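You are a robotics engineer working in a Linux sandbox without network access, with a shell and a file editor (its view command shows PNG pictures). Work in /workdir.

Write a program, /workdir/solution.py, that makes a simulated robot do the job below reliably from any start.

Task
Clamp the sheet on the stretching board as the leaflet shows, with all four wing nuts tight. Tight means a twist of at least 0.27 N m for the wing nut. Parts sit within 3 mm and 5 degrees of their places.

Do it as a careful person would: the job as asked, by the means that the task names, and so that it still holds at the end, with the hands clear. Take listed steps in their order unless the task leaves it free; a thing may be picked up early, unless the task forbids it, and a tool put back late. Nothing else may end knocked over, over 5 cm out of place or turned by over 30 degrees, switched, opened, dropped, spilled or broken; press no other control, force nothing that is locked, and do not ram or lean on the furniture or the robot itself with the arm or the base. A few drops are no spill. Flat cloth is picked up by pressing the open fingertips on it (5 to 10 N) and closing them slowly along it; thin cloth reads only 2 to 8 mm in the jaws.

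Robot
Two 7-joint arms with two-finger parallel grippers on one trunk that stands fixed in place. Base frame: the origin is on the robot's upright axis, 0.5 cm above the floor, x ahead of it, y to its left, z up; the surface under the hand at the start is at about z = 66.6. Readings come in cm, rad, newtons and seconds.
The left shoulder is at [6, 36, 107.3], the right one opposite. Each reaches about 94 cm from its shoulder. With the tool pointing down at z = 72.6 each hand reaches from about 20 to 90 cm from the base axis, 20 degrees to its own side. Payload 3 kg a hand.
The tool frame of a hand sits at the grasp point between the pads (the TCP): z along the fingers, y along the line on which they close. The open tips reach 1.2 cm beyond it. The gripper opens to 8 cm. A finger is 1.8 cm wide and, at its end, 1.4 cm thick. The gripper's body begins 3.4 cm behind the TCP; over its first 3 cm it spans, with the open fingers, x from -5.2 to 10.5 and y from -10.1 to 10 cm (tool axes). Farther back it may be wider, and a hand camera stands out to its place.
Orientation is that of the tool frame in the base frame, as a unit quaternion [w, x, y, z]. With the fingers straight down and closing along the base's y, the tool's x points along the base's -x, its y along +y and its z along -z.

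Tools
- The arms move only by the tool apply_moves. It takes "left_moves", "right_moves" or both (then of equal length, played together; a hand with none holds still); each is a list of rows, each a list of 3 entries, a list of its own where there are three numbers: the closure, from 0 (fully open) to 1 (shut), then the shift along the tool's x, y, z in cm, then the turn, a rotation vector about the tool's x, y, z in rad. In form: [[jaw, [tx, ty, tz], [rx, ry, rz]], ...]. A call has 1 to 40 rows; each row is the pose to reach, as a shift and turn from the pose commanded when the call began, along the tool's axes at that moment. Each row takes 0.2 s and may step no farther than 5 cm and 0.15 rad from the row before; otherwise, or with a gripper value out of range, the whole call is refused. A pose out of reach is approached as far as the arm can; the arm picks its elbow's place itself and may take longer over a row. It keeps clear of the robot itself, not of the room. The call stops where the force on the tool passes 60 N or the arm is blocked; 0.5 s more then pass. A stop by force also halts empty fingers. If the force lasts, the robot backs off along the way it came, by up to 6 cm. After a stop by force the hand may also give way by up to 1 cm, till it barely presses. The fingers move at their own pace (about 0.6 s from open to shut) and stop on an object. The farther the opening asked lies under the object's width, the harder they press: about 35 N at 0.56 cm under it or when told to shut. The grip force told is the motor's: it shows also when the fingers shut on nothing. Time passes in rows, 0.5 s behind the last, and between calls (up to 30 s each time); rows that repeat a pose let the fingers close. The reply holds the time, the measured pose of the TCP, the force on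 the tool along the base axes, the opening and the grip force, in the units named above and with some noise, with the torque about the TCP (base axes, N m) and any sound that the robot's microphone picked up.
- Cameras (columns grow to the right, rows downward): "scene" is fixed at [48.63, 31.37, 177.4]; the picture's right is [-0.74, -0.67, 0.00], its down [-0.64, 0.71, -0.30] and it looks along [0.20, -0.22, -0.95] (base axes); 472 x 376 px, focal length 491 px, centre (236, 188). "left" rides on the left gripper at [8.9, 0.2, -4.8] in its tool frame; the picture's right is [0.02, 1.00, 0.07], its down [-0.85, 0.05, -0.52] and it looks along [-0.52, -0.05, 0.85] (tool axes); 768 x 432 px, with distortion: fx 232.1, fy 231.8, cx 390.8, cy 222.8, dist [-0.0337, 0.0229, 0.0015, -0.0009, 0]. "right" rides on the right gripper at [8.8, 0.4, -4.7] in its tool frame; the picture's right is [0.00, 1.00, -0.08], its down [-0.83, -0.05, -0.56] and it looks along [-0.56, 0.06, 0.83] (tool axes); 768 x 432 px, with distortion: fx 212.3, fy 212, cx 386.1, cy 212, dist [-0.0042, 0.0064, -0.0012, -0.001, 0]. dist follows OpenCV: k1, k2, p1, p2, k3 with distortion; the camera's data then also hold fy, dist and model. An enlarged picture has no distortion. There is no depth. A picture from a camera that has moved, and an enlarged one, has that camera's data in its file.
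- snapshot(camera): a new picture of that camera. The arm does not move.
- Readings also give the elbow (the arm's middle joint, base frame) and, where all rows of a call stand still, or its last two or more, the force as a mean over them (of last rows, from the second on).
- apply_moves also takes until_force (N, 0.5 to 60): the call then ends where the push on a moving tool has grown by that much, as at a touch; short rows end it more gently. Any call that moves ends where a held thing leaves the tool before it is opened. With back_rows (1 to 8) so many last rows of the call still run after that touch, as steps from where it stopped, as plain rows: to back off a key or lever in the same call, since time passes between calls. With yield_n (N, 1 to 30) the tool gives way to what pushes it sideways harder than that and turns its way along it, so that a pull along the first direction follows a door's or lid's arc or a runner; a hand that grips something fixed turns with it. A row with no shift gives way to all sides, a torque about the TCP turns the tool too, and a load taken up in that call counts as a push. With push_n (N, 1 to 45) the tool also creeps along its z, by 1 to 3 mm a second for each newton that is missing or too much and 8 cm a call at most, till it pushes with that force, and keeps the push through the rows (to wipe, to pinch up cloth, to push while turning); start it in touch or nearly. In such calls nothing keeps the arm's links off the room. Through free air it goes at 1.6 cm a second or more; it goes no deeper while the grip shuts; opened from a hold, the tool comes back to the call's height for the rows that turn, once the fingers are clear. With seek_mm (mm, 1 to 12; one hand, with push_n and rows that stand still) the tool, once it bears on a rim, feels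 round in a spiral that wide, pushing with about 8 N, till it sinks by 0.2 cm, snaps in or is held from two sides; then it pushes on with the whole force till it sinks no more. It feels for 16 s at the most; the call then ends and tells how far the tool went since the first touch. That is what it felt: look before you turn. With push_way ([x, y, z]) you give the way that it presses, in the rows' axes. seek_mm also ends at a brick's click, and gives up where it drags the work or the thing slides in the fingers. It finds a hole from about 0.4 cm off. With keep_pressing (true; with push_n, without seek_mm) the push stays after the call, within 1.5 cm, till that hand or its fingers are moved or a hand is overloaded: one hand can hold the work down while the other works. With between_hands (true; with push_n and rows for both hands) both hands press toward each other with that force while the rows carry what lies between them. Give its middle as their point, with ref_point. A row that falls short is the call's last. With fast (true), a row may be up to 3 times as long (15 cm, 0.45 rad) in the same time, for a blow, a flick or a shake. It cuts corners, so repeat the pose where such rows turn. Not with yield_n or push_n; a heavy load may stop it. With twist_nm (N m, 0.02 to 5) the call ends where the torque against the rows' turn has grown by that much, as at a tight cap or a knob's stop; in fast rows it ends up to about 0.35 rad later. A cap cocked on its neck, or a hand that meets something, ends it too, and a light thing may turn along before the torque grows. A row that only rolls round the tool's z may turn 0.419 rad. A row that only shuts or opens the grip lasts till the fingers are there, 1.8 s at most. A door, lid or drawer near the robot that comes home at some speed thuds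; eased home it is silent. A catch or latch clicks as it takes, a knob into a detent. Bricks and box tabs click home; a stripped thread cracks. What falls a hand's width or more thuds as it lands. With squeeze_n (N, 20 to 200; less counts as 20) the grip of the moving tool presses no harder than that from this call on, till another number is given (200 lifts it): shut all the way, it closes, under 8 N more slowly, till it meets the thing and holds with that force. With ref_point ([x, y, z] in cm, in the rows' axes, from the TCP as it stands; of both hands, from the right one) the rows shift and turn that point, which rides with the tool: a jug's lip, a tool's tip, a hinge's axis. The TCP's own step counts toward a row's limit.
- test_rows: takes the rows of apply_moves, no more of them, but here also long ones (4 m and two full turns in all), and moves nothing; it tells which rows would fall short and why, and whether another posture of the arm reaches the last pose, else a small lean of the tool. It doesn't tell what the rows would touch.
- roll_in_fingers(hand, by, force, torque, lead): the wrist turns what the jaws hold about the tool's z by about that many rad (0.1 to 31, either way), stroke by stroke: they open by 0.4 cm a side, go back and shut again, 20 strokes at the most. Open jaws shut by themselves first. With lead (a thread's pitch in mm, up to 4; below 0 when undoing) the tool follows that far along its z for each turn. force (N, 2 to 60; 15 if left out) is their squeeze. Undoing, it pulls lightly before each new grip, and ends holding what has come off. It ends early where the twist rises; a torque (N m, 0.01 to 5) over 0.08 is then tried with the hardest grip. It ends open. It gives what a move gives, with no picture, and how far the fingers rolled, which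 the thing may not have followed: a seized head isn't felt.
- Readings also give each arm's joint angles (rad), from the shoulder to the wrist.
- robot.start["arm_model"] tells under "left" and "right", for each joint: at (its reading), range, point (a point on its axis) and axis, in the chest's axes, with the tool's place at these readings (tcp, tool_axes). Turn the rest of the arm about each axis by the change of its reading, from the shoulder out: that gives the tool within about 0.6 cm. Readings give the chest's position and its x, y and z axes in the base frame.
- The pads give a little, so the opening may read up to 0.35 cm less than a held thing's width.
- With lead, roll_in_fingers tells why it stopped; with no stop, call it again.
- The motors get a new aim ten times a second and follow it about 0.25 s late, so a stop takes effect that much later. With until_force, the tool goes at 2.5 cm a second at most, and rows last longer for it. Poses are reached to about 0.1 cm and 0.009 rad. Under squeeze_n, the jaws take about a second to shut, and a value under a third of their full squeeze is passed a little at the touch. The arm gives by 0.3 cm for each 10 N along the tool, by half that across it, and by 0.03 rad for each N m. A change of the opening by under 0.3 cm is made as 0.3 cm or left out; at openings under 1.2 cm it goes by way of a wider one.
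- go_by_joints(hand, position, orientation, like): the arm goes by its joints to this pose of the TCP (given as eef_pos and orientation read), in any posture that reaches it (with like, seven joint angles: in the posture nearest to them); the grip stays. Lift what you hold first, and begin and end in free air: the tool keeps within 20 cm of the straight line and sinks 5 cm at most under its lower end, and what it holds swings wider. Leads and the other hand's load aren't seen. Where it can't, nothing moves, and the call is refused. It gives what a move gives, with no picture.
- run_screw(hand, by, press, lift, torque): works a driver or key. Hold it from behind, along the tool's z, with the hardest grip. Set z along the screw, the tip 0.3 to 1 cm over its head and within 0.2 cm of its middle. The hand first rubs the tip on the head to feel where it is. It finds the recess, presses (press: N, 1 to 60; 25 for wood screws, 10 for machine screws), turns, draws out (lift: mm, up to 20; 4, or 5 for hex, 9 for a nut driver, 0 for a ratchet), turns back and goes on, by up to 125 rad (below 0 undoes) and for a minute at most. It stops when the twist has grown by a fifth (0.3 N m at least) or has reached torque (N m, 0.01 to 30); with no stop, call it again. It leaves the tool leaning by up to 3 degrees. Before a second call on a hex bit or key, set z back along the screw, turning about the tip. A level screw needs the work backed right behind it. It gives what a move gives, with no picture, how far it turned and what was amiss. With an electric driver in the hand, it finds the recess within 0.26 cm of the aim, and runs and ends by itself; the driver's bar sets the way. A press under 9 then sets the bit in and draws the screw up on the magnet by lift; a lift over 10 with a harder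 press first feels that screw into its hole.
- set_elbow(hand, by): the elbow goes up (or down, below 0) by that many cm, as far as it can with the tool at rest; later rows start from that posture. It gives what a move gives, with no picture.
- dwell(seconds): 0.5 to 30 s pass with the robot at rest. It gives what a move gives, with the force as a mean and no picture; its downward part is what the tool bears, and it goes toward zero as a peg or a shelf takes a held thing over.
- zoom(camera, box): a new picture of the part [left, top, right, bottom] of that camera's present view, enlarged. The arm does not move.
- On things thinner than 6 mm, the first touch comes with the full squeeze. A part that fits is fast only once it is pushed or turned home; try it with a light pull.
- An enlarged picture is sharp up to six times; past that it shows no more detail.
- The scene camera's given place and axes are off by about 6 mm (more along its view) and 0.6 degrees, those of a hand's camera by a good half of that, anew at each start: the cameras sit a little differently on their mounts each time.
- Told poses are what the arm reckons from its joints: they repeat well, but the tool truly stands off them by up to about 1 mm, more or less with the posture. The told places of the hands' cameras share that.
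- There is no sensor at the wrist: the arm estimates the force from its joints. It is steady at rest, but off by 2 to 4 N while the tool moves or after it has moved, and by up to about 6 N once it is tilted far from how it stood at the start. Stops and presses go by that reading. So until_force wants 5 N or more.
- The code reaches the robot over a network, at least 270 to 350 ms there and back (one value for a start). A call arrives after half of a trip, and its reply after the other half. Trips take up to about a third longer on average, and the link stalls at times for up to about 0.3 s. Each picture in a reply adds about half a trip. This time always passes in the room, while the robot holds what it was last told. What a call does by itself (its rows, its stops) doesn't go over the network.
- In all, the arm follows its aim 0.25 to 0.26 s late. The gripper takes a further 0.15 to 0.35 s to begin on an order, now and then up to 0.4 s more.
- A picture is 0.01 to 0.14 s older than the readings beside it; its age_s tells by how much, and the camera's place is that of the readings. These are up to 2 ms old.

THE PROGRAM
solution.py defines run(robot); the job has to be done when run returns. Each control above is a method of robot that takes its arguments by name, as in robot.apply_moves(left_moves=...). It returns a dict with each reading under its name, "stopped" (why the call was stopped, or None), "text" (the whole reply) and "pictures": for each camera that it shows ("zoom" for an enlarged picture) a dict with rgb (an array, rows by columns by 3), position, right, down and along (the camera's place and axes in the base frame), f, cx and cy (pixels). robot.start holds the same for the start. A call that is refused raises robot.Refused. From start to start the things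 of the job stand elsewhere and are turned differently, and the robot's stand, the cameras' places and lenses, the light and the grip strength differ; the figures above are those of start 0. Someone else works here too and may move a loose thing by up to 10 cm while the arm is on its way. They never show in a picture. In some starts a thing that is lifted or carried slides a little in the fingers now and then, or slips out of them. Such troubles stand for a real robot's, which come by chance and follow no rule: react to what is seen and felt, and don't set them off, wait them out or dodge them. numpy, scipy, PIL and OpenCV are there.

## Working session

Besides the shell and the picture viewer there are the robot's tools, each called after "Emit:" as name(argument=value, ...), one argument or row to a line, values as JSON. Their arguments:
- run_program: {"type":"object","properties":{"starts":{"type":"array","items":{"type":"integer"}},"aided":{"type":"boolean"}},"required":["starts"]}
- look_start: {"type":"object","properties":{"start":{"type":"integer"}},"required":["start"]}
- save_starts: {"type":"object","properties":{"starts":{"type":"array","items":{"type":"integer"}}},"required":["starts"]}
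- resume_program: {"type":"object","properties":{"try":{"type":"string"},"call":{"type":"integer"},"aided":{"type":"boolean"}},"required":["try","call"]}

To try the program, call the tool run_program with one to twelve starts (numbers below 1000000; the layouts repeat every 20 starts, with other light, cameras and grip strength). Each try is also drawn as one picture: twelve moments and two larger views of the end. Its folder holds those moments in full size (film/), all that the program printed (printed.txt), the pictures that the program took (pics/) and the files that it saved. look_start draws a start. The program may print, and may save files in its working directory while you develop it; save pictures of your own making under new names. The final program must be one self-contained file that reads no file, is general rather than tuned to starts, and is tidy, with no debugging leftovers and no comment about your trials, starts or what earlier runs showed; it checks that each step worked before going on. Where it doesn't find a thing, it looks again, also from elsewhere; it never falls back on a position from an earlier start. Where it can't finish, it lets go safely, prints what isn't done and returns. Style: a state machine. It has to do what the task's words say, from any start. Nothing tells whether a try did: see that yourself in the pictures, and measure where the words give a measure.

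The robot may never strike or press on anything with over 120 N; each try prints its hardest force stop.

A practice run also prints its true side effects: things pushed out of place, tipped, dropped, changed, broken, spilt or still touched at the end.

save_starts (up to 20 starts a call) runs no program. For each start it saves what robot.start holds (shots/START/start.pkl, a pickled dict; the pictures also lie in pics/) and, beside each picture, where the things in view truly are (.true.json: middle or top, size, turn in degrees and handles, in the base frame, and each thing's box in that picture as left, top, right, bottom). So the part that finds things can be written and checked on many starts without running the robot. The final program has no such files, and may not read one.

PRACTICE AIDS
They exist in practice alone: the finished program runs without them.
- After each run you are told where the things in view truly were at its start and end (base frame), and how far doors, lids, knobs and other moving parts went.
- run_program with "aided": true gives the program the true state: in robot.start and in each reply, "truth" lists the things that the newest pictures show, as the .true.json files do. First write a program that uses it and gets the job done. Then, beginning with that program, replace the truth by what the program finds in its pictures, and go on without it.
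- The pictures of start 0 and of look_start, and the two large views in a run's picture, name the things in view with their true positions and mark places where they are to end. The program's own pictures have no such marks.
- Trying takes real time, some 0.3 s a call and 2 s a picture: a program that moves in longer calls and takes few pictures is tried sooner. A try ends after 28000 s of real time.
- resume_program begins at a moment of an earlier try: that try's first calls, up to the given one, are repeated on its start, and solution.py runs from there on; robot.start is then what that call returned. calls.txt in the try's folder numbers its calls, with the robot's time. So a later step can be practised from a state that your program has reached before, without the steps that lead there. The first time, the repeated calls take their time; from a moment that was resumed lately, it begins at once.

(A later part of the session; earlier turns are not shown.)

```bash
cd /workdir && cat src/f_move.py src/g_plan.py
```

```text
# ------------------------------------------------------------------ getting about, and looking


def nearer_hand(point):
    return max(HANDS, key=lambda hand: reach_left(hand, point) - 100 * (not can_reach(hand, point, FINGERS_DOWN, -50)))


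class Mover:
    """Takes one hand at a time through free air, clear of everything known, while the other stands aside."""

    def __init__(self, rig, site):
        self.rig, self.site = rig, site
        self.parked = set()

    def clearance(self, poses, opening=8.0, held=None, **which):
        shape = [finger_balls(opening), BODY_BALLS]
        if held is not None:
            length, width, _ = self.site.kit.size[held.kind] / 2
            shape.append(balls(held.place + box(np.linspace(-length, length, 25), [-width, 0, width], [0]) @ held.axes.T, 0.2))
        return clearance(self.site.blocks(**which), np.vstack(shape), poses)

    def park(self, hand):
        if hand not in self.parked:
            side = SIDE[hand]
            place = np.array([42, side * max(44, side * self.site.middle[1] + 38), self.site.table + 27])
            self.fly(hand, place, FINGERS_DOWN, within=4.0)
            self.parked.add(hand)

    def travel(self, hand, place, axes, **how):
        self.park(OTHER[hand])
        self.fly(hand, place, axes, **how)

    def fly(self, hand, place, axes, held=None, within=0.6, hold=0, opening=None):
        """Go up, across and down to the pose, by the lowest way that is clear."""
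        self.parked.discard(hand)
        start, start_axes = self.rig.pose(hand)
        step = 3.5 if held is None else 2.5
        best, best_gap = None, -np.inf
        for lift, share in itertools.product((0, 2.5, 5, 9, 15), (None, 0.0, 1.0, 0.5)):
            first, last = (at_height(p, max(start[2], place[2]) + lift) for p in (start, place))
            stops = [(first, start_axes), (last, axes)]
            if share is not None:
                pivot = first + share * (last - first) - heading(self.site.ahead) * (8 if share == 0.5 else 0)
                stops[1:1] = [(pivot, start_axes), (pivot, axes)]
            way = [pose for a, b in zip(stops, stops[1:]) for pose in between(hand, a, b, step)]
            gap = min(self.clearance(way, max(self.rig.width(hand), opening or 0), held).min(),
                      min(1.0 + reach_left(hand, *pose) if elbow_stays_in(hand, *pose) else 0.3 for pose in way))
            if gap > best_gap + 0.1:
                best, best_gap = between(hand, (start, start_axes), stops[0], 2.0) + way[:1] + way, gap
            if gap > 0.9:
                break
        stopped = self.rig.follow(hand, best + between(hand, best[-1], (place, axes), 2.0), hold, opening)
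        if stopped:
            raise Trouble(stopped)
        here, here_axes = self.rig.pose(hand)
        if max(norm(here - place), 8 * norm(turn_vector(here_axes.T @ axes))) > within:
            self.rig.go(hand, place, axes, within, hold=hold)

    def look_from(self, hand, place, axes, around=None, opening=8.0):
        self.travel(hand, within_reach(hand, place, axes), axes, within=6.0, hold=2, opening=opening)
        return self.rig.picture(hand, around)

    def look_at_sheet(self, hand, axes, distance, margin=2.0):
        around = sheet_shape(self.site.sheet + [0, 0, 0, 0, margin, margin])[0]
        return self.look_from(hand, self.rig.view_place(hand, self.site.middle, axes, distance), axes, around)

    def look_twice(self, hand, around, distance, yaw=None):
        """Two close views of the points, the second from a little to the side of the first."""
        target, (eye, _) = around.mean(axis=0), self.rig.mount(hand)
        yaw = bearing(target - shoulder(hand)) if yaw is None else yaw
        best, best_cost = None, np.inf
        for farther, swing, rise, aside in itertools.product((1, 1.3, 1.7), (0, 0.6, -0.6), (0.1, -0.1), (0, 4, -4)):
            axes = tool_axes(yaw + swing, -0.05)
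            middle = self.rig.view_place(hand, target, axes, distance * farther, rise)
            poses = [(within_reach(hand, middle + axes[:, 1] * (aside + s), axes), axes) for s in (-4.5, 4.5)]
            sights = [(target - place) @ axes - eye for place, _ in poses]
            hidden = any(-sight[0] > 0.95 * sight[2] or not can_reach(hand, *pose) for sight, pose in zip(sights, poses))
            cost = max(1.2 - self.clearance(poses).min(), 0.0) + hidden
            if cost < best_cost:
                best, best_cost = poses, cost
            if cost == 0:
                break
        best.sort(key=lambda pose: norm(pose[0] - self.rig.pose(hand)[0]))
        return [self.look_from(hand, *pose, around) for pose in best]

    def survey_views(self, hand, shift):
        """Wide views of that hand's half of the table; `shift` moves all of them."""
        site, side = self.site, SIDE[hand]
        toward = [unit(flat(x - site.middle)) for x in site.trays if side * (x[1] - site.middle[1]) > 0]
        yaw = bearing(toward[0]) - side * np.pi / 2 if toward else site.ahead
        axes = tool_axes(yaw, self.rig.downward_pitch(hand))
        centre = at_height(site.middle, site.table + 35) + shift - axes @ self.rig.mount(hand)[0]
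        return [self.look_from(hand, centre + turn(UP * yaw) @ [ahead, side * out, 0], axes, opening=0.0)
                for ahead, out in ((-14, 38), (-4, 34), (-14, 18), (-4, 12))]

    def measure_stud(self, hand, index, yaw=None):
        site = self.site
        guess = site.stud(index)
        bare = site.kit.studs[2] - sum(index in seat[1:] for seat in site.seated) * site.kit.bar_height / 2
        for distance in (10.5, 13.0):
            views = self.look_twice(hand, guess + box([-1.4, 1.4], [-1.4, 1.4], [-1.6, 0.6]), distance, yaw)
            top, support = fit_outline(views, site.kit.stud, guess, [0.3] * 3, (0.35, 0.25, 0.15, 0.06, 0.03),
                                       wanted=lambda points: points[:, 2] > guess[2] - min(bare - 0.15, 1.5))
            if min(support) > 0.55 and norm(top - guess) < 0.7:
                return top
        raise Trouble("a stud isn't where the sheet says it is")

    def measure_nut(self, hand, point):
        """The nut near the point; None if two pairs of views show none."""
        for half, distance, swing in ((3.5, 14.0, 0.0), (5.0, 17.0, 0.5)):
            yaw = bearing(point - shoulder(hand)) + swing * SIDE[hand]
            views = self.look_twice(hand, point + box([-half, half], [-half, half], [0]), distance, yaw)
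            nut = fit_nut(views, self.site.kit, point)
            if nut is not None:
                return nut
        return None

    def track_board(self, hand):
        """See where the board is now; gives the view that showed it, and how much of the sheet's rim fits."""
        site, reaches = self.site, (1.5, 0.8, 0.35, 0.2, 0.12)
        for swing in (0.0, 0.5, -0.5):
            view = self.look_at_sheet(hand, tool_axes(site.ahead + swing, self.rig.downward_pitch(hand)), 27, 8.0)
            x, support = fit_board(view, site, site.sheet[[0, 1, 3]], reaches[2:])
            if support < 0.68:
                x, support = fit_board(view, site, site.sheet[[0, 1, 3]], reaches)
            if support < 0.68:
                view = self.rig.picture(hand)
                x, support = fit_board(view, site, search_board(view, site), reaches)
            if support > 0.6:
                site.sheet[[0, 1, 3]] = x
                return view, support
        raise Trouble("the board isn't where it was")


# ------------------------------------------------------------------ choosing grips

Grasp = namedtuple("Grasp", "hand place axes opening cost")
PITCHES = (-0.38, 0.8)  # how far the hand can pitch either way with its fingertips on a surface
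SAFE_LEAN = 0.63  # a nut that is let go leaning less than this settles on its base


def end_for_end(bar):
    return Part(bar.kind, bar.place, bar.axes @ turn(UP * np.pi))


def tool_for(held, place, axes):
    """The tool's pose that puts the held part at this pose."""
    tool = axes @ held.axes.T
    return place - tool @ held.place, tool


def is_upright(nut):
    return nut.axes[2, 2] > 0.97


def standing_pitch(held):
    """The tool's pitch at which a nut held across its wings has them upward."""
    return float(np.arctan2(held.axes[0, 2], -held.axes[2, 2]))


def lean_left(held):
    """How far that nut still leans when the hand has pitched as far as it can."""
    return abs(standing_pitch(held) - np.clip(standing_pitch(held), *PITCHES))


def resting_pitches(held):
    """The tool's pitches at which the held nut may be put down, each with its cost."""
    if abs(held.axes[1, 0]) < 0.85:
        return [(0.0, 0.0)]
    wish = standing_pitch(held)
    stands = [(3 * abs(pitch - wish), pitch) for pitch in np.clip(wish, *PITCHES) * np.array([1, 0.9, 0.8])
              if abs(pitch - wish) < SAFE_LEAN]
    return stands + [(3.0, np.clip(wish - np.sign(wish) * np.pi / 2, *PITCHES)), (5.0, 0.0)]


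def grip_over(points, aim, axes, level):
    """The TCP that has the aim between the pads, the jaws centred on the points and the tips not under the level."""
    across = (points - aim) @ axes[:, 1]
    depth = max(0.45, TIP + (0.9 * abs(axes[2, 0]) + level - aim[2]) / -axes[2, 2])
    return aim + axes[:, 1] * (across.max() + across.min()) / 2 - axes[:, 2] * depth, np.ptp(across)


class Planner:
    """Chooses how parts are taken and put down; grips like those that failed before cost more."""

    def __init__(self, mover):
        self.mover, self.site = mover, mover.site
        self.failed = []

    def failures_near(self, point):
        return [grasp for grasp in self.failed if norm(flat(grasp.place - point)) < 2.5]

    def _rank(self, grasps, part, level):
        """The reachable grasps whose fingers and body are clear, the best first."""
        ranked = []
        for opening in {grasp.opening for grasp in grasps}:
            group = [g for g in grasps if g.opening == opening and can_reach(g.hand, g.place, g.axes)]
            if not group:
                continue
            gaps = self.mover.clearance([(g.place, g.axes) for g in group], opening, without=part, above=level + 0.1)
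            for grasp, gap in zip(group, gaps):
                repeats = sum(norm(old.axes - grasp.axes) < 0.3 for old in self.failures_near(grasp.place))
                if gap > 0.08:
                    ranked.append(grasp._replace(cost=grasp.cost + max(0.5 - gap, 0.0) + 0.7 * repeats))
        return sorted(ranked, key=lambda grasp: grasp.cost)

    def _first_reached(self, options):
        """The first of the (hand, place, axes, ...) options that the robot says it gets to."""
        for option in options[:4] + options[4::len(options) // 12 + 1]:
            self.mover.park(OTHER[option[0]])
            if self.mover.rig.would_reach(*option[:3]):
                return option
        return None

    def bar_grasp(self, bar, hand, from_ends, pitches=(0.0,)):
        """A grip across the bar, one of `from_ends` cm from the end that is under the camera."""
        kit, grasps = self.site.kit, []
        lying = bar if bar.axes[2, 2] < 0.998 else Part(bar.kind, bar.place, turn(UP * bearing(bar.axes[:, 0])))
        over_rim = kit.tray[2] - kit.tray_floor + 0.2
        for way, from_end, pitch, tips, slack in itertools.product(
                (lying, end_for_end(lying)), from_ends, pitches, (0.25, over_rim), (1.2, 0.6)):
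            axes = way.axes @ tool_axes(0.0, pitch)
            height = tips + TIP * np.cos(pitch) + 0.9 * abs(np.sin(pitch))
            place = way.place + way.axes @ [from_end - kit.size[bar.kind][0] / 2, 0, height]
            askew = abs(wrap(bearing(way.axes[:, 0]) - bearing(place - shoulder(hand))))
            cost = 0.1 * abs(from_end - from_ends[0]) + abs(pitch) + tips + 0.2 * askew - 0.3 * slack
            grasps.append(Grasp(hand, place, axes, kit.bar_width + slack, cost))
        return self._first_reached(self._rank(grasps, bar, bar.place[2] + 0.15))

    def seating(self, seat, hand):
        """The seat's studs, first the one to be under the camera, and where the bar may be held for that."""
        kit, options = self.site.kit, []
        for studs in (seat[1:], seat[:0:-1]):
            near, far = (self.site.stud(i) for i in studs)
            along, axes = unit(far - near), tool_axes(bearing(far - near))
            poses = {d: (near + along * (d - kit.bar_width / 2) - UP * 0.8, axes) for d in (8.0, 6.5, 5.0)}
            clear = self.mover.clearance(list(poses.values()), above=near[2] + 3) > 0.3
            from_ends = [d for (d, pose), free in zip(poses.items(), clear) if free and can_reach(hand, *pose)]
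            if from_ends:
                options.append((abs(wrap(bearing(along) - bearing(near - shoulder(hand)) + 0.3 * SIDE[hand])), studs, from_ends))
        return min(options)[1:] if options else None

    def _nut_grips(self, nut, level):
        """(place, axes, opening, cost) of grips across the wing tips, and of pinches of the hub from any side."""
        kit = self.site.kit
        points, upright = np.vstack(kit.shape(nut)), is_upright(nut)
        wings = bearing(nut.axes[:, 0])
        for side, pitch, skew in itertools.product((1, -1), (-0.36, -0.27, -0.18, 0.0, 0.3, 0.6, 0.75), (0.0, 0.15, -0.15)):
            axes = tool_axes(wings + side * np.pi / 2 + skew, pitch)
            aim = nut.place + nut.axes[:, 2] * kit.high * 1.22 + axes[:, 0] * np.clip(1.7 * pitch, -0.48, 0.35)
            place, width = grip_over(points, aim, axes, level)
            local = (points - place) @ axes
            depth = max(local[way * local[:, 1] > width / 2 - 0.1, 2].min() for way in (1, -1))
            lean = lean_left(relative(nut, place, axes))
            cost = (lean if lean < SAFE_LEAN else 1.35) + 2 * abs(skew) + (2.0 if upright else 0.9) * abs(pitch)
            if depth < TIP - 0.1 and abs(nut.axes[2, 0]) < 0.38:
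                yield place, axes, width, cost + 2 * max(depth - 0.95, 0.0)
        hub = nut.place + nut.axes[:, 2] * kit.high * 0.5
        for skew, pitch, aside, raised in itertools.product(np.arange(16) * np.pi / 8, (0.0, -0.3, 0.3), (0.0, 0.6, -0.6),
                                                            (0.0, 0.8 * kit.high)):
            axes = tool_axes(wings + skew, pitch)
            place, width = grip_over(points, hub + axes[:, 0] * aside, axes, level + raised)
            if (hub - place) @ axes[:, 2] < TIP + 0.25:
                yield place, axes, width, 1.5 + 0.6 * abs(np.sin(2 * skew)) + abs(pitch) + 0.5 * abs(aside) + 0.6 * raised

    def nut_grasp(self, nut, wanted_hand):
        """A grip from which the nut can be stood up or put on; failing that, one that gets it onto the sheet."""
        floor, lowest = self.site.level(self.site.kit.middle(nut)), np.vstack(self.site.kit.shape(nut))[:, 2].min()
        level, grasps = floor if abs(lowest - floor) < 0.35 else lowest, []
        wanted_hand = wanted_hand if is_upright(nut) else nearer_hand(nut.place)
        for (place, axes, width, cost), slack, hand in itertools.product(self._nut_grips(nut, level), (1.3, 0.6), HANDS):
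            cost += 0.1 * abs(wrap(bearing(-axes[:, 0]) - bearing(place - shoulder(hand)))) - 0.2 * slack
            if hand == wanted_hand or abs(place[1] - self.site.middle[1]) < 15:
                grasps.append(Grasp(hand, place, axes, round(width + slack, 1), cost + 0.6 * (hand != wanted_hand)))
        return self._first_reached(self._rank(grasps, nut, level + 0.15))

    def put_down(self, hand, held):
        """The tool's pose that rests the held part on the board: a nut standing if it can be, else with its axis level."""
        site, options = self.site, []
        spots, level = box([0, -2.5, 2.5, -5, 5], [0, -2, 2], [0]), site.sheet[2]
        if held.kind == "nut":
            turns = [(cost, tool_axes(yaw, pitch)) for cost, pitch in resting_pitches(held) for yaw in np.arange(24) * np.pi / 12]
        else:
            turns = [(0.0, tool_for(held, STILL, turn(UP * (site.sheet[3] + half)))[1]) for half in (0, np.pi)]
            spots, level = spots[:3], level + site.kit.bar_height * (held.kind == "long")
        for (cost, axes), spot in itertools.product(turns, spots):
            part = absolute(held, STILL, axes)
            middle = site.middle + turn(UP * site.sheet[3]) @ spot
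            place = at_height(middle - site.kit.middle(part), level - np.vstack(site.kit.shape(part))[:, 2].min())
            outward = bearing(place - shoulder(hand))
            if part.axes[2, 2] < 0.5:
                cost += 0.4 * abs(wrap(bearing(-part.axes[:, 2]) - outward - 0.4 * SIDE[hand]))
            cost += 0.1 * abs(wrap(bearing(-axes[:, 0]) - outward)) + 0.05 * norm(spot)
            cost += sum(max(7.0 - norm(flat(other.place - middle)), 0.0) for other in site.loose)
            if can_reach(hand, place, axes):
                options.append((hand, place, axes, cost))
        if options:
            gaps = self.mover.clearance([o[1:3] for o in options], site.kit.span + 1.5, above=level + 0.3)
            options = sorted((o for o, gap in zip(options, gaps) if gap > 0.1), key=lambda o: o[3])
        best = self._first_reached(options)
        if best is None:
            raise Trouble("there is no room on the board to put a part down")
        return best[1:3]

    def stroke_start(self, hand, place):
        """The yaw from which the hand has most room for half a turn clockwise at this place."""
        easiest = bearing(place - shoulder(hand)) - 0.3 * SIDE[hand] + np.pi / 2

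        def cost(yaw):
            poses = [(place, tool_axes(yaw - a)) for a in np.linspace(-0.2, np.pi + 0.2, 16)]
            cramped = max(1.5 - self.mover.clearance(poses, above=place[2] + 3).min(), 0.0)
            return 5 * (min(lean_and_yaw(hand, *pose)[2] for pose in poses) < 0) + cramped + 0.2 * abs(yaw - easiest)
        return min(easiest + np.arange(-1.2, 1.21, 0.15), key=cost)
```

```bash
cd /workdir && cat src/e_find.py
```

```text
# ------------------------------------------------------------------ finding things


class Plan:
    """A square grid on a level, on which views are laid out as if seen from straight above."""

    def __init__(self, middle, half, per_cm):
        self.per_cm = per_cm
        self.points = middle + self.offsets(half)

    def offsets(self, half):
        steps = np.arange(-int(half * self.per_cm), int(half * self.per_cm) + 1) / self.per_cm
        return np.stack(np.meshgrid(steps, steps, [0.0], indexing="ij"), axis=-1)[:, :, 0]

    def lay_out(self, view):
        return sample(view.smooth, view.project(self.points)), view.shows(self.points)

    def search(self, image, pattern, half, yaws, allowed=1.0):
        """The (x, y, yaw) at which the image is highest on the pattern's first area against its second."""
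        best, best_score = None, -np.inf
        for yaw in yaws:
            local = self.offsets(half) @ turn(UP * yaw)
            high, low = pattern(local[..., 0], local[..., 1])
            score = cv2.filter2D(image.astype(np.float32), -1, high / high.sum() - low / low.sum()) * allowed
            if score.max() > best_score:
                best, best_score = at_height(self.points.reshape(-1, 3)[score.argmax()], yaw), float(score.max())
        return best, best_score


def rectangle(length, width, border=1.5):
    def pattern(u, v):
        outside = np.maximum(np.abs(u) - length / 2, np.abs(v) - width / 2)
        return outside < 0, (outside > 0.3) & (outside < border)
    return pattern


def foot_line(length, depth):
    def pattern(u, v):
        inside = (u > 0) & (u < depth) & (np.abs(v) < length / 2)
        return inside, (u > -2) & (u < 1) & (np.abs(v) < length / 2 + 3) & ~inside
    return pattern


def brassiness(rgb):
    return np.log((rgb[..., 1] + 15.0) / (rgb[..., 2] + 15.0))


def table_colour(view, site):
    points = Plan(at_height(site.middle, site.table), 55, 0.7).points
    seen = view.shows(points) & (np.abs((points - site.middle) @ heading(site.ahead)) < 16)
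    colours = sample(view.smooth, view.project(points))[seen] if seen.sum() > 50 else view.smooth.reshape(-1, 3)[::97]
    order = np.argsort(warmth(colours))
    return np.median(colours[order[int(0.55 * len(order)):int(0.85 * len(order))]], axis=0)


def find_surroundings(views, site):
    """The trays, and the leaflet and walls that the hands have to keep clear of."""
    kit, plan = site.kit, Plan(at_height(site.middle, site.table), 85, 2)
    board = site.floors()[0]
    sums = np.zeros((4,) + plan.points.shape[:2])
    for view in views:
        (colours, seen), table = plan.lay_out(view), table_colour(view, site)
        cooler = warmth(table) - warmth(colours)
        votes = [seen, (cooler > 0.28) & (colours[..., 0] < 0.8 * table[0]), cooler > 0.18, cooler > 0.11]
        sums += np.array(votes) * seen * np.linalg.norm(plan.points - view.place, axis=2) ** -3.0
    local = (plan.points - site.middle) @ turn(UP * site.ahead)
    off_board = np.any(np.abs((plan.points - board.middle) @ board.axes) > board.half + 0.5, axis=2)
    tray_like, paper_like, wall_like = (sums[1:] + 0.4e-12) / (sums[0] + 1e-12) * off_board
    trays, screens = [], {}
    for side in (1, -1):
        x, score = plan.search(tray_like, rectangle(*kit.tray[:2]), 23, site.ahead + np.arange(-0.8, 0.81, 0.04),
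                               (np.abs(side * local[..., 1] - 30) < 16) & (np.abs(local[..., 0]) < 25))
        if score > 0.3:
            x, _ = fit_outline(views, lambda y: [corners(slab(y, kit.tray, site.table))], x, [1, 1, 0.05],
                               (1.0, 0.5, 0.25), strength=to_warmer)
            trays.append(x)
            paper_like *= np.any(np.abs((plan.points - at_height(x, site.table)) @ turn(UP * x[2])) > kit.tray / 2 + 1, axis=2)
    x, score = plan.search(paper_like, foot_line(38 * kit.wide, 3), 28, site.ahead + np.arange(-0.9, 0.91, 0.04),
                           (np.abs(local[..., 0] - 23) < 14) & (np.abs(local[..., 1]) < 25))
    if score > 0.45:
        axes, half = turn(UP * x[2]) @ turn([0, 0.58, 0]), np.array([1.5, 20.5, 14.5]) * kit.wide
        screens["leaflet"] = Block(at_height(x, site.table) + axes @ (half * [1, 0, 1]), axes, half)
    for side in (1, -1):
        x, score = plan.search(wall_like, foot_line(50, 8), 30, site.ahead + side * np.pi / 2 + np.arange(-0.6, 0.61, 0.04),
                               (np.abs(side * local[..., 1] - 62) < 14) & (np.abs(local[..., 0]) < 25))
        if score > 0.55:
            screens[f"wall {side}"] = slab(x + 5 * heading(x[2]), [10, 200, 100], site.table)
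    return trays, screens


def fit_board(view, site, guess, reaches):
    """The board's (x, y, yaw) from the part of the sheet that the seated bars leave in view, and its support."""
    (length, width), axes = site.sheet[4:] / 2, turn(UP * site.sheet[3])
    frame = [box([s * length, s * (length + 2)], [-width - 2, width + 2], [0]) for s in (1, -1)]
    frame += [box([-length - 2, length + 2], [s * width, s * (width + 2)], [0]) for s in (1, -1)]
    frame += [(piece - site.middle) @ axes for seat in site.seated for piece in site.kit.shape(site.bar_in(seat))]
    x = np.array(guess)
    for reach in reaches:
        middle, to_local = at_height(x, site.sheet[2]), turn(UP * x[2])
        rim = leaving_paper(view, middle, reach)
        x, support = fit_outline(
            [view], lambda y: placed(frame, at_height(y, middle[2]), turn(UP * y[2])), x, [1, 1, 0.1], [reach],
            strength=lambda wood, paper: rim(paper, wood),
            wanted=lambda points: np.all(np.abs((points - middle) @ to_local)[:, :2] < [length + 0.1, width + 0.1], axis=1))
    return x, support[0]


def search_board(view, site):
    """The board's rough (x, y, yaw) after it has been moved."""
    plan = Plan(site.middle, 32, 3)
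    colours, seen = plan.lay_out(view)
    paper = colours[..., 2] / np.percentile(colours[seen][:, 2], 97) - warmth(colours)
    return plan.search(np.where(seen, paper, np.median(paper)), rectangle(*site.sheet[4:] - 0.8), 18,
                       site.sheet[3] + np.arange(-0.6, 0.61, 0.04), np.linalg.norm(plan.points - site.middle, axis=2) < 14)[0]


def room_in_front(views, site):
    """How far the board's middle is from the table's front edge, along the board's axis."""
    steps = np.arange(site.kit.board[0 if abs(wrap(site.sheet[3], np.pi)) < np.pi / 4 else 1] / 2 + 2, 45, 0.5)
    points = at_height(site.middle, site.table) + (box(-steps, np.linspace(-9, 9, 19), [0]) @ turn(UP * site.ahead).T)
    bare = np.zeros(len(points))
    for view in views:
        bare += view.shows(points) & (contrast(sample(view.smooth, view.project(points)), table_colour(view, site)) < 0.3)
    beyond = np.mean(bare.reshape(len(steps), -1) > 0, axis=1) < 0.5
    return steps[np.argmax(beyond)] if beyond.any() else steps[-1]


def find_holes(view, site):
    """The small dark spots on wood that one view shows, on the level of a bar's top in its tray."""
    kit = site.kit
    plan = Plan(view.on_level(view.size / 2, site.table + kit.tray_floor + kit.bar_height), 36, 7)
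    colours, seen = plan.lay_out(view)
    shade = np.log(colours[..., 0] + 10)
    around = (np.abs(np.linalg.norm(plan.offsets(1.0), axis=2) - 0.68 * kit.wide) < 0.08).astype(np.uint8)
    wood = seen & (warmth(colours) > warmth(table_colour(view, site)) - 0.35)
    depth = (cv2.erode(shade, around) - shade) * cv2.erode(wood.astype(np.uint8), around)
    peaks = (depth > 0.08) & (depth == cv2.dilate(depth, np.ones((7, 7))))
    return plan.points[peaks][np.argsort(-depth[peaks])[:24]]


def guess_bars(view, site):
    """Bars that could lie between two holes: an even strip with an edge along each side."""
    kit, table, guesses = site.kit, table_colour(view, site), []
    for (a, b), (kind, spacing, hole_level) in itertools.product(
            itertools.combinations(find_holes(view, site), 2),
            (("long", 2 * kit.studs[0], kit.bar_height), ("short", 2 * kit.studs[1], kit.bar_height / 2))):
        shrink = spacing / norm(b - a)
        if not 0.88 < shrink < 1.07:
            continue
        bar = Part(kind, view.place + shrink * ((a + b) / 2 - view.place) - UP * hole_level, turn(UP * bearing(b - a)))
        spots = box(np.linspace(-0.38, 0.38, 16) * spacing, np.array([-0.7, -0.25, 0.25, 0.7]) * kit.bar_width, [kit.bar_height])
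        colours = sample(view.smooth, view.project(bar.place + spots @ bar.axes.T)).reshape(16, 4, 3)
        even = np.mean(contrast(colours[:, 1:3], np.median(colours[:, 1], axis=0)) < 0.25)
        edged = np.mean(contrast(colours[:, [1, 2]], colours[:, [0, 3]]) > 0.1)
        wooden = np.mean(warmth(colours[:, 1:3]) > warmth(table) - 0.12)
        if min(even, wooden) > 0.7 and edged > 0.55:
            guesses.append((even + edged, bar))
    return guesses


def fit_part(views, kit, part, spread, reaches, pivot=None, **search):
    """Refine a part's pose; spread and reaches say how far. Also gives each view's support."""
    pivot = kit.middle(part) if pivot is None else pivot

    def moved(x):
        change = turn(part.axes @ x[3:])
        return Part(part.kind, pivot + part.axes @ x[:3] + change @ (part.place - pivot), change @ part.axes)
    x, support = fit_outline(views, lambda y: kit.shape(moved(y)), np.zeros(6), spread, reaches, **search)
    return moved(x), support


def find_bars(views, site):
    bars = []
    for _, guess in sorted((g for view in views for g in guess_bars(view, site)), key=lambda g: -g[0])[:24]:
        if all(norm(flat(guess.place - bar.place)) > 2.0 for bar in bars):
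            near = sorted((v for v in views if v.shows(guess.place)), key=lambda v: norm(v.place - guess.place))[:3]
            if len(near) > 1:
                bar, support = fit_part(near, site.kit, guess, [1, 1, 1, 0.03, 0.05, 0.05], (0.6, 0.4, 0.25, 0.15))
                if sorted(support)[-2] > 0.6 and -0.5 < bar.place[2] - site.level(bar.place) < 5:
                    bars.append(bar)
    return bars


def bar_on_studs(view, site, seat):
    """How far the higher end of the bar on the seat's studs is above its place; None if no bar shows there."""
    kit, wanted = site.kit, site.bar_in(seat)
    for rise in (0.0, 0.8, 1.6):
        bar, support = fit_part([view], kit, wanted._replace(place=wanted.place + rise * UP),
                                [0.01, 0.01, 0.5, 0.002, 0.05, 0.001], (0.4, 0.25, 0.15))
        if support[0] > 0.55 and norm(flat(bar.place - wanted.place)) < 0.3:
            return bar.place[2] - wanted.place[2] + abs(bar.axes[2, 0]) * kit.size[seat[0]][0] / 2
    return None


def brass_spots(view, site):
    """Rays to the nut-sized brass patches of one view."""
    plan = Plan(view.on_level(view.size / 2, site.table + 1), 40, 5)
    (colours, seen), table = plan.lay_out(view), table_colour(view, site)
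    brass = brassiness(colours) - brassiness(table) - np.abs(redness(colours) - redness(table) - 0.1)
    bars = [piece for bar in site.bars() for piece in site.kit.shape(bar)]
    brass -= 0.25 * sample(view.cover(bars, 2), view.project(plan.points), cv2.INTER_NEAREST)
    brass = np.clip((brass - 0.15) / 0.3, 0, 1).astype(np.float32) * seen
    near, wide = (cv2.GaussianBlur(brass, (0, 0), size * site.kit.wide * plan.per_cm) for size in (0.85, 2.5))
    peaks = (near - 1.2 * wide > 0.09) & (near == cv2.dilate(near, np.ones((15, 15))))
    return [(view.place, unit(point - view.place)) for point in plan.points[peaks]]


def find_nuts(views, site):
    """Roughly where nuts are: brass patches on which two views agree."""
    rays = [ray for view in views for ray in brass_spots(view, site) if ray[1][2] < -0.5]
    meetings = sorted(((*meeting_point([rays[i], rays[j]]), i, j) for i, j in itertools.combinations(range(len(rays)), 2)
                       if norm(rays[i][0] - rays[j][0]) > 5), key=lambda m: m[1] + 0.3 * abs(m[0][2] - site.level(m[0]) - 0.7))
    nuts, used = [], set()
    for point, miss, i, j in meetings:
        local = (point - site.middle) @ turn(UP * site.ahead)
        if miss < 0.7 and -1.5 < point[2] - site.table < 6.5 and abs(local[0]) < 45 and abs(local[1]) < 66 and not used & {i, j}:
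            used |= {n for n, (origin, way) in enumerate(rays) if norm(np.cross(point - origin, way)) < 1.7}
            nuts.append(Part("nut", at_height(point, site.level(point)), np.eye(3)))
    return nuts


def brass_patch(view, point, span):
    """The mask of the brass patch nearest to the point in a close view; None if there is none."""
    brass, free = brassiness(view.smooth) - 0.7 * redness(view.smooth), view.free > 0
    rows, columns = np.indices(brass.shape)
    middle, scale = view.project(point), view.px_per_cm(point)
    for _ in range(3):
        distance = np.hypot(columns - middle[0], rows - middle[1]) / scale / span
        inner, outer = brass[(distance < 0.6) & free], brass[(distance > 0.7) & (distance < 1.2) & free]
        if min(len(inner), len(outer)) < 200:
            return None
        high, low = np.percentile(inner, 93), np.percentile(outer, 80)
        if high - low < 0.25:
            return None
        mask = (brass > low + 0.35 * (high - low)) & (distance < 0.8) & free
        middle = np.argwhere(mask & (distance < 0.6)).mean(axis=0)[::-1]
    brush = cv2.getStructuringElement(cv2.MORPH_ELLIPSE, (int(0.06 * scale) * 2 + 1,) * 2)
    mask = cv2.morphologyEx(cv2.morphologyEx(mask.astype(np.uint8), cv2.MORPH_CLOSE, brush), cv2.MORPH_OPEN, brush)
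    count, labels = cv2.connectedComponents(mask)
    mask = np.isin(labels, [i for i in range(1, count) if distance[labels == i].mean() < 0.5]).astype(np.uint8)
    return mask if mask.sum() > 0.06 * (scale * span) ** 2 else None


def leaving_brass(inner, outer):
    return np.maximum(brassiness(inner) - brassiness(outer), 0) * 0.5 + 0.3 * contrast(inner, outer)


def nut_postures():
    """Ways in which a nut may stand, lie or lean, each with how unlikely it is."""
    yaws = np.arange(0, 2 * np.pi, np.pi / 9)
    postures = [(0.0, turn(UP * yaw)) for yaw in yaws[:9]]
    for yaw, tip, roll in itertools.product(yaws, (0.5, 1.05, 1.57, 2.08, 2.6), (-0.8, -0.3, 0, 0.3, 0.8)):
        at_rest = tip == 1.57 and abs(roll) < 0.5 or (tip, roll) == (2.08, 0)
        postures.append((0.0 if at_rest else 0.04, turn(UP * yaw) @ turn([tip, 0, 0]) @ turn(UP * roll)))
    return postures


def fit_nut(views, kit, point):
    """The pose of the nut near the point, from close views; None if no nut is there."""
    masks = [brass_patch(view, point, kit.span) for view in views]
    if any(mask is None for mask in masks):
        return None
    rays = [(view.place, view.ray(np.argwhere(mask).mean(axis=0)[::-1])) for view, mask in zip(views, masks)]
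    middle = meeting_point(rays)[0]

    def overlap(nut):
        covers = [view.cover(kit.shape(nut)) & view.free for view in views]
        return np.mean([np.count_nonzero(c & m) / np.count_nonzero(c | m) for c, m in zip(covers, masks)])
    guesses = [(doubt, Part("nut", middle - axes[:, 2] * 0.75 * kit.high, axes)) for doubt, axes in nut_postures()]
    fits = [fit_part(views, kit, guess, [0.3] * 6, (0.4, 0.3, 0.15, 0.08), strength=leaving_brass)
            for _, guess in sorted(guesses, key=lambda g: g[0] - overlap(g[1]))[:5]]
    quality, nut = max(((overlap(nut) + np.mean(support), nut) for nut, support in fits), key=lambda f: f[0])
    return nut if quality > 1.35 else None
```

```bash
cd /workdir && cat src/a_core.py src/b_sheet.py; cat dev/lib.py dev/res.sh dev/ed.py
```

```text
import itertools
from collections import namedtuple

import cv2
import numpy as np
from scipy.optimize import least_squares
from scipy.spatial.transform import Rotation

# ------------------------------------------------------------------ geometry

HANDS = ("left", "right")
SIDE = {"left": 1, "right": -1}
OTHER = {"left": "right", "right": "left"}
UP = np.array([0.0, 0.0, 1.0])
STILL = np.zeros(3)
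FINGERS_DOWN = np.diag([-1.0, 1.0, -1.0])
TIP = 1.2  # how far the fingertips reach beyond the TCP
WRIST = 20.7  # how far the wrist lies behind it


def norm(v):
    return float(np.linalg.norm(v))


def unit(v):
    return np.asarray(v, float) / max(norm(v), 1e-9)


def flat(v):
    return np.array([v[0], v[1], 0.0])


def at_height(p, z):
    return np.array([p[0], p[1], z], float)


def heading(angle):
    return np.array([np.cos(angle), np.sin(angle), 0.0])


def bearing(v):
    return float(np.arctan2(v[1], v[0]))


def wrap(angle, period=2 * np.pi):
    return (angle + period / 2) % period - period / 2


def turn(vector):
    return cv2.Rodrigues(np.asarray(vector, float))[0]


def turn_vector(matrix):
    return Rotation.from_matrix(matrix).as_rotvec()


def tool_axes(yaw, pitch=0.0, roll=0.0):
    """Fingers down, the camera looking along yaw; a positive pitch raises the camera."""
    return turn(UP * yaw) @ FINGERS_DOWN @ turn([roll, pitch, 0.0])


def box(xs, ys, zs):
    return np.array(list(itertools.product(xs, ys, zs)), float)


def ring(radius, z, count=24):
    a = np.arange(count) * 2 * np.pi / count
    return np.column_stack([radius * np.cos(a), radius * np.sin(a), np.full(count, z)])


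def placed(parts, origin, axes):
    return [origin + part @ axes.T for part in parts]


def meeting_point(rays):
    """The point nearest to all (origin, direction) rays, and its largest miss."""
    across = [np.eye(3) - np.outer(d, d) for _, d in rays]
    point = np.linalg.lstsq(sum(across), sum(a @ o for a, (o, _) in zip(across, rays)), rcond=None)[0]
    return point, max(norm(a @ (point - o)) for a, (o, _) in zip(across, rays))


# ------------------------------------------------------------------ pictures


class View:
    """A picture as a pinhole view. `fix` corrects the told camera pose, in the camera's axes."""

    def __init__(self, picture, fix=np.zeros(6)):
        self.rgb = np.ascontiguousarray(picture["rgb"], np.uint8)
        self.size = np.array(self.rgb.shape[1::-1])
        self.focal = np.array([picture["f"], picture.get("fy", picture["f"])], float)
        self.centre = np.array([picture["cx"], picture["cy"]]) - 0.5
        self.free = np.ones(self.rgb.shape[:2], np.uint8)
        if picture.get("dist") is not None:
            k = np.array([[self.focal[0], 0, self.centre[0]], [0, self.focal[1], self.centre[1]], [0, 0, 1]])
            maps = cv2.initUndistortRectifyMap(
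                k, np.asarray(picture["dist"], float), None, k, tuple(self.size), cv2.CV_32FC1)
            self.rgb = cv2.remap(self.rgb, *maps, cv2.INTER_CUBIC, borderMode=cv2.BORDER_REPLICATE)
            self.free = cv2.remap(self.free, *maps, cv2.INTER_NEAREST)
        self.smooth = cv2.GaussianBlur(self.rgb.astype(np.float32), (0, 0), 0.9)
        self.told_place = np.array(picture["position"], float)
        self.told_axes = Rotation.from_matrix(
            np.column_stack([picture[name] for name in ("right", "down", "along")])).as_matrix()
        self.correct(fix)

    def correct(self, fix):
        self.place = self.told_place + self.told_axes @ fix[:3]
        self.axes = self.told_axes @ turn(fix[3:])

    def depth(self, points):
        return (np.asarray(points) - self.place) @ self.axes[:, 2]

    def project(self, points):
        local = (np.asarray(points) - self.place) @ self.axes
        return self.centre + self.focal * local[..., :2] / np.maximum(local[..., 2:], 0.3)

    def ray(self, pixels):
        xy = (np.asarray(pixels, float) - self.centre) / self.focal
        d = xy @ self.axes[:, :2].T + self.axes[:, 2]
        return d / np.linalg.norm(d, axis=-1, keepdims=True)

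    def on_level(self, pixels, z):
        d = self.ray(pixels)
        return self.place + d * (z - self.place[2]) / np.minimum(d[..., 2:], -0.02)

    def px_per_cm(self, point):
        return self.focal[0] / max(float(self.depth(point)), 1.0)

    def shows(self, points):
        """Which of the points lie in the picture and are not masked."""
        seen = sample(self.free, self.project(points), cv2.INTER_NEAREST, cv2.BORDER_CONSTANT)
        return (seen > 0) & (self.depth(points) > 0.5)

    def cover(self, parts, grow=0):
        """The mask of the pixels that the convex parts cover."""
        mask = np.zeros(self.free.shape, np.uint8)
        for part in parts:
            hull = cv2.convexHull(np.round(np.clip(self.project(part), -2e4, 2e4)).astype(np.int32))
            cv2.fillConvexPoly(mask, hull, 1)
            if grow:
                cv2.polylines(mask, [hull], True, 1, 2 * int(grow))
        return mask

    def mask_out(self, parts):
        self.free = self.free & (1 - self.cover(parts))


def sample(image, pixels, how=cv2.INTER_LINEAR, border=cv2.BORDER_REPLICATE):
    pixels = np.asarray(pixels, np.float32)
    grid = pixels.reshape(-1, pixels.shape[-2] if pixels.ndim > 1 else 1, 2)
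    return cv2.remap(image, grid, None, how, borderMode=border).reshape(pixels.shape[:-1] + image.shape[2:])


def warmth(rgb):
    return np.log((rgb[..., 0] + 6.0) / (rgb[..., 2] + 6.0))


def redness(rgb):
    return np.log((rgb[..., 0] + 6.0) / (rgb[..., 1] + 6.0))


def contrast(a, b):
    """How unlike two colours are; a change of tint counts more than one of shade."""
    mean = 0.5 * (a + b) + 8.0
    level = np.linalg.norm(mean, axis=-1, keepdims=True)
    step = (b - a) / level
    shade = np.sum(step * mean / level, axis=-1) ** 2
    return np.sqrt(shade + 9.0 * np.maximum(np.sum(step * step, axis=-1) - shade, 0.0))


def to_warmer(inner, outer):
    return contrast(inner, outer) * (warmth(outer) > warmth(inner))


def to_cooler(inner, outer):
    return contrast(inner, outer) * (warmth(outer) < warmth(inner))


def to_brighter(inner, outer):
    return np.maximum((outer - inner).mean(axis=-1), 0.0) / 100.0


def outline(view, parts, spacing):
    """Points along the outline of a union of convex parts: vertex weights and outward normals."""
    starts = np.cumsum([0] + [len(part) for part in parts])
    vertices = np.vstack(parts)
    pixels, depth = view.project(vertices), np.maximum(view.depth(vertices), 0.3)
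    hulls = []
    for first, last in zip(starts, starts[1:]):
        a = first + cv2.convexHull(pixels[first:last].astype(np.float32), returnPoints=False).ravel()
        b = np.roll(a, -1)
        step = pixels[b] - pixels[a]
        length = np.linalg.norm(step, axis=1) + 1e-9
        hulls.append((a, b, length, np.column_stack([step[:, 1], -step[:, 0]]) / length[:, None]))
    all_weights, all_normals = [], []
    for a, b, length, normal in hulls:
        ends = np.cumsum(length)
        along = np.arange(spacing / 2, ends[-1], max(spacing, ends[-1] / 600))
        edge = np.searchsorted(ends, along)
        share = 1 - (ends[edge] - along) / length[edge]
        share = share * depth[a[edge]] / (share * depth[a[edge]] + (1 - share) * depth[b[edge]])
        weights = np.zeros((len(edge), len(vertices)))
        weights[np.arange(len(edge)), a[edge]] = 1 - share
        weights[np.arange(len(edge)), b[edge]] += share
        spots = view.project(weights @ vertices)
        keep = np.ones(len(edge), bool)
        for other, _, _, other_normal in hulls:
            if other is not a:
                keep &= (spots @ other_normal.T - np.sum(pixels[other] * other_normal, axis=1)).max(axis=1) > 0.3
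        all_weights.append(weights[keep])
        all_normals.append(normal[edge][keep])
    return np.vstack(all_weights), np.vstack(all_normals)


class Edges:
    """The picture's edges found within `reach` pixels of a model's outline."""

    def __init__(self, view, parts, reach, strength=contrast, wanted=None, floor=0.04):
        weights, normals = outline(view, parts, 4.0)
        points = weights @ np.vstack(parts)
        keep = view.shows(points) if len(points) else np.zeros(0, bool)
        if wanted is not None:
            keep &= wanted(points)
        self.view, self.tried = view, int(keep.sum())
        self.weights, self.normals, self.found = weights[keep], normals[keep], view.project(points[keep])
        if self.tried:
            self._search(reach, strength, floor)

    def _search(self, reach, strength, floor):
        steps = np.arange(-np.ceil(reach) - 1.5, np.ceil(reach) + 1.6, 0.5)
        lines = self.found[:, None] + self.normals[:, None] * steps[:, None]
        sideways = self.normals[:, None, ::-1] * [1.4, -1.4]
        colour = sum(sample(self.view.smooth, lines + k * sideways) for k in (-1, 0, 1)) / 3
        free = sample(self.view.free, lines, cv2.INTER_NEAREST, cv2.BORDER_CONSTANT)
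        power = strength(colour[:, :-4], colour[:, 4:]) * free[:, :-4] * free[:, 4:]
        before, here, after, steps = power[:, :-2], power[:, 1:-1], power[:, 2:], steps[3:-3]
        peaks = here * (here >= before) * (here > after) * (here > floor)
        rows, best = np.arange(len(here)), np.argmax(peaks * np.exp(-(steps / reach) ** 2), axis=1)
        before, here, after = before[rows, best], here[rows, best], after[rows, best]
        offset = steps[best] + 0.25 * (after - before) / np.maximum(2 * here - before - after, 1e-6)
        good = peaks[rows, best] > 0
        self.found = (self.found + self.normals * offset[:, None])[good]
        self.weights, self.normals = self.weights[good], self.normals[good]

    def misses(self, parts):
        return np.sum((self.view.project(self.weights @ np.vstack(parts)) - self.found) * self.normals, axis=1)

    def support(self, parts, within=1.5):
        return float(np.sum(np.abs(self.misses(parts)) < within)) / max(self.tried, 8)


def robust_fit(misses, start, prior, spread, scale):
    """Parameters near `prior` that make most of the misses small."""
    def residuals(x):
        m = misses(prior + x * spread)
        return np.concatenate([np.sign(m) * np.sqrt(np.log1p((m / scale) ** 2)), x])
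    return prior + spread * least_squares(residuals, (start - prior) / spread, method="lm", max_nfev=25 * len(prior),
                                          xtol=1e-4, ftol=1e-4).x


def fit_outline(views, shape, guess, spread, reaches, **search):
    """Fit the parameters of shape() to the views. Reaches are in cm; also gives each view's support."""
    guess, spread = np.array(guess, float), np.array(spread, float)
    x = guess
    for reach in reaches:
        parts = shape(x)
        reach_px = [max(2.5, reach * view.px_per_cm(parts[0].mean(axis=0))) for view in views]
        edges = [Edges(view, parts, px, **search) for view, px in zip(views, reach_px)]

        def misses(y):
            moved = shape(y)
            return np.concatenate([e.misses(moved) for e in edges])
        x = robust_fit(misses, x, guess, spread, max(0.7, 0.25 * np.mean(reach_px)))
    return x, [e.support(shape(x), 0.6 * px) for e, px in zip(edges, reach_px)]


# ------------------------------------------------------------------ the sheet, and the cameras' true mounts

SHEET = np.array([22.05, 15.45])  # at scale 1, as are the other sizes of the kit
PAD_FACE = box([0.9], [-0.83, 0.83], [-0.6, 0.93])  # the black side of the shut pads, in tool axes


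def sheet_shape(x):
    """x: middle (3), yaw of the long side, length, width."""
    return placed([box([-x[4] / 2, x[4] / 2], [-x[5] / 2, x[5] / 2], [0])], x[:3], turn(UP * x[3]))


def spot_sheet(view):
    """The sheet in one view, its distance judged from its size; None if it isn't seen whole."""
    best, best_score = None, 0.0
    for image in (view.smooth[..., 2], -warmth(view.smooth), view.smooth[..., 2] - 250 * warmth(view.smooth)):
        for level in np.linspace(*np.percentile(image, [35, 99.7]), 16):
            mask = cv2.morphologyEx((image > level).astype(np.uint8) & view.free, cv2.MORPH_OPEN, np.ones((3, 3)))
            for contour in cv2.findContours(mask, cv2.RETR_LIST, cv2.CHAIN_APPROX_SIMPLE)[0]:
                if cv2.contourArea(contour) < 900 or view.ray(contour[:, 0])[:, 2].max() > -0.2:
                    continue
                rim = (view.on_level(contour[:, 0], view.place[2] - 30.0) - view.place)[:, :2].astype(np.float32)
                middle, (a, b), angle = cv2.minAreaRect(rim)
                yaw = np.radians(angle) + (np.pi / 2 if b > a else 0.0)
                a, b = max(a, b), min(a, b)
                misshape = abs(np.log(a / b * SHEET[1] / SHEET[0])) + 1 - cv2.contourArea(rim) / (a * b)
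                grow = 1.1 * np.sqrt(SHEET.prod() / (a * b))
                x = np.r_[view.place + grow * np.r_[middle, -30.0], yaw, grow * a, grow * b]
                if misshape > 0.2 or not (20 < x[0] < 110 and abs(x[1]) < 60 and 40 < x[2] < 115):
                    continue
                weights, _ = outline(view, sheet_shape(x), 4.0)
                inner, outer = (sample(view.smooth, view.project(weights @ sheet_shape(x + [0, 0, 0, 0, d, d])[0]))
                                for d in (-2.4, 1.8))
                framed = np.mean((warmth(outer) > warmth(inner) + 0.06) & (outer[:, 2] < inner[:, 2])
                                 & (outer[:, 0] > 0.6 * inner[:, 0]) & (outer[:, 1] < 1.1 * inner[:, 1]))
                if framed > 0.7 and framed - 2 * misshape > best_score:
                    best, best_score = x, framed - 2 * misshape
    return best


def locate_sheet(sightings):
    """The sheet from two (view, spotted sheet) sightings that agree on it; None if no two do."""
    best, least = None, 1.0
    for pair in itertools.combinations(sightings, 2):
        rays = [(view.place, unit(x[:3] - view.place)) for view, x in pair]
        middle, miss = meeting_point(rays)
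        near, far = [np.r_[middle, x[3], x[4:] * norm(middle - view.place) / norm(x[:3] - view.place)]
                     for view, x in sorted(pair, key=lambda seen: norm(middle - seen[0].place))]
        doubt = max(miss / 2.0, abs(np.log(near[4] / far[4])) / 0.12, abs(wrap(near[3] - far[3], np.pi)) / 0.15,
                    0.25 / max(norm(rays[0][1] - rays[1][1]), 1e-3))
        if doubt < least and 0.8 < near[4] / SHEET[0] < 1.45:
            best, least = near, doubt
    return best


def leaving_paper(view, sheet, reach):
    """An edge strength for the sheet's rim. In a wide search it ignores edges with wood on their inside."""
    if reach < 0.35:
        return to_warmer
    paper = np.median(warmth(sample(view.smooth, view.project(sheet[:3] + ring(5.0, 0)))))
    return lambda inner, outer: (np.maximum(warmth(outer) - warmth(inner), 0)
                                 * np.clip((paper + 0.23 - warmth(inner)) / 0.1, 0, 1))


def fit_mounts(views, pads, sheet, fixes, reaches):
    """Fit the sheet and the cameras' mount corrections; also gives the least support of each hand's views.

    views: {hand: views of the sheet}; pads: {hand: (view, tool place, tool axes) with the jaws shut}.
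    """
    prior = np.r_[sheet, np.zeros(14)]
    spread = np.r_[3, 3, 3, 0.1, 3, 3, ([0.3] * 3 + [0.004] * 3 + [0.1]) * 2]
    x = np.r_[sheet, fixes["left"], 0, fixes["right"], 0]
    where = {"left": 6, "right": 13}
    faces = {hand: placed([PAD_FACE], place, axes) for hand, (_, place, axes) in pads.items()}

    def apply(y):
        for hand, at in where.items():
            for view in views[hand] + list(pads.get(hand, ())[:1]):
                view.correct(y[at:at + 6])
        return sheet_shape(y)
    for reach in reaches:
        parts = apply(x)
        edges = [(hand, Edges(view, parts, max(2.5, reach * view.px_per_cm(x[:3])), leaving_paper(view, x, reach)))
                 for hand in HANDS for view in views[hand]]
        pad_edges = {hand: Edges(view, faces[hand], 0.6 * reach * view.px_per_cm(place), to_brighter,
                                 lambda points: (points - place) @ axes[:, 2] > -0.4)
                     for hand, (view, place, axes) in pads.items()}

        def misses(y):
            moved = apply(y)
            return np.concatenate([e.misses(moved) + y[where[hand] + 6] for hand, e in edges]
                                  + [0.5 * e.misses(faces[hand]) for hand, e in pad_edges.items()])
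        x = robust_fit(misses, x, prior, spread, max(1.2, 4 * reach))
    parts = apply(x)
    support = {hand: [e.support(parts, 2.5) for h, e in edges if h == hand] for hand in HANDS}
    for hand, e in pad_edges.items():
        support[hand].append(e.support(faces[hand], 4.0))
    return x[:6], {hand: x[at:at + 6] for hand, at in where.items()}, support
import glob,pickle,sys,time
for f in sorted(glob.glob('/workdir/src/[a-y]*.py')): exec(compile(open(f).read(),f,'exec'))
np.set_printoptions(precision=3,suppress=True,linewidth=170)
def Rq(q): return Rotation.from_quat([q[1],q[2],q[3],q[0]]).as_matrix()
def draw(view,parts,col=(0,255,0),im=None):
    im=view.rgb.copy() if im is None else im
    w,n=outline(view,parts,3.0)
    for u in view.project(w@np.vstack(parts)):
        if abs(u).max()<5000: cv2.circle(im,tuple(np.round(u).astype(int)),1 if view.focal[0]>500 else 0,col,-1)
    return im
def sheet_of(ims,cols,w,out='/workdir/tmp/m.png'):
    ims=[cv2.resize(i,(w,int(w*ims[0].shape[0]/ims[0].shape[1])),interpolation=cv2.INTER_AREA) for i in ims]
    while len(ims)%cols: ims.append(ims[0]*0)
    cv2.imwrite(out,np.vstack([np.hstack(ims[i:i+cols]) for i in range(0,len(ims),cols)])[...,::-1])
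def crop(view,im,P,half):
    u=view.project(P); r=half*view.px_per_cm(P)
    return cv2.warpAffine(im,np.array([[150/r,0,150-u[0]*150/r],[0,150/r,150-u[1]*150/r]]),(300,300))
def revive(d):
    v=View.__new__(View); v.__dict__.update(d); v.rgb=cv2.imdecode(d['rgb'],1); v.free=cv2.imdecode(d['free'],0)
    v.smooth=cv2.GaussianBlur(v.rgb.astype(np.float32),(0,0),.9); return v
def load_log(s,run='01[5-6]'):
    log,sheet,fix=pickle.load(open(glob.glob(f'/workdir/runs/{run}_start{s}/log.pkl')[-1],'rb')); out=[]; T={}
    for tag,h,d,tr,pose in log:
        v=revive(d); v.correct(fix[h]); out.append((tag,h,v,pose))
        for t in tr:
            if 'centre' in t: T[t['name'],tuple(t['centre'])]=t
    b=[t for t in T.values() if 'board' in t['name']][0]; k=b['size'][0]/26.4; kz=b['size'][2]/4.1
    site=Site(np.r_[b['centre'][:2],b['foot_top_z'][0]+1.75*kz,np.radians(b['yaw']),SHEET*k]); site.kit=Kit(k,kz)
    return out,site,list(T.values())
def load_views(run):
    P=pickle.load(open(glob.glob(f'/workdir/runs/{run}/views.pkl')[-1],'rb')); return P
def site_of(p):
    site=Site(p['sheet'].copy()); site.kit=Kit(site.wide(),p['high']); site.seated=set(p['seated']); return site
def truths(P):
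    T={}
    for p in P:
        for t in p['truth'] or []:
            if 'centre' in t: T[t['name'],tuple(t['centre'])]=t
    return list(T.values())
#!/bin/sh
# res.sh RUN CALL [experiment.py]: builds a solution.py that resumes at a saved state
cd /workdir; python3 -c "
import pickle,sys
S=pickle.load(open('runs/$1/states.pkl','rb'))
if $2 not in S: sys.exit(str(list(S)))
print('_RESUME =',repr(S[$2]))" > tmp/state.py && ./mk.sh dev/tail.py tmp/state.py $3
def sub(f,a,b,n=1):
    p='/workdir/'+(f if '/' in f else 'src/'+f); s=open(p).read()
    assert s.count(a)==n,(f,s.count(a),a[:60]); open(p,'w').write(s.replace(a,b))
def cut(f,start,end,new):
    p='/workdir/'+(f if '/' in f else 'src/'+f); s=open(p).read()
    assert s.count(start)==1,(f,s.count(start),start); i=s.index(start); j=s.index(end,i+len(start)) if end else len(s)
    open(p,'w').write(s[:i]+new+s[j:])
```

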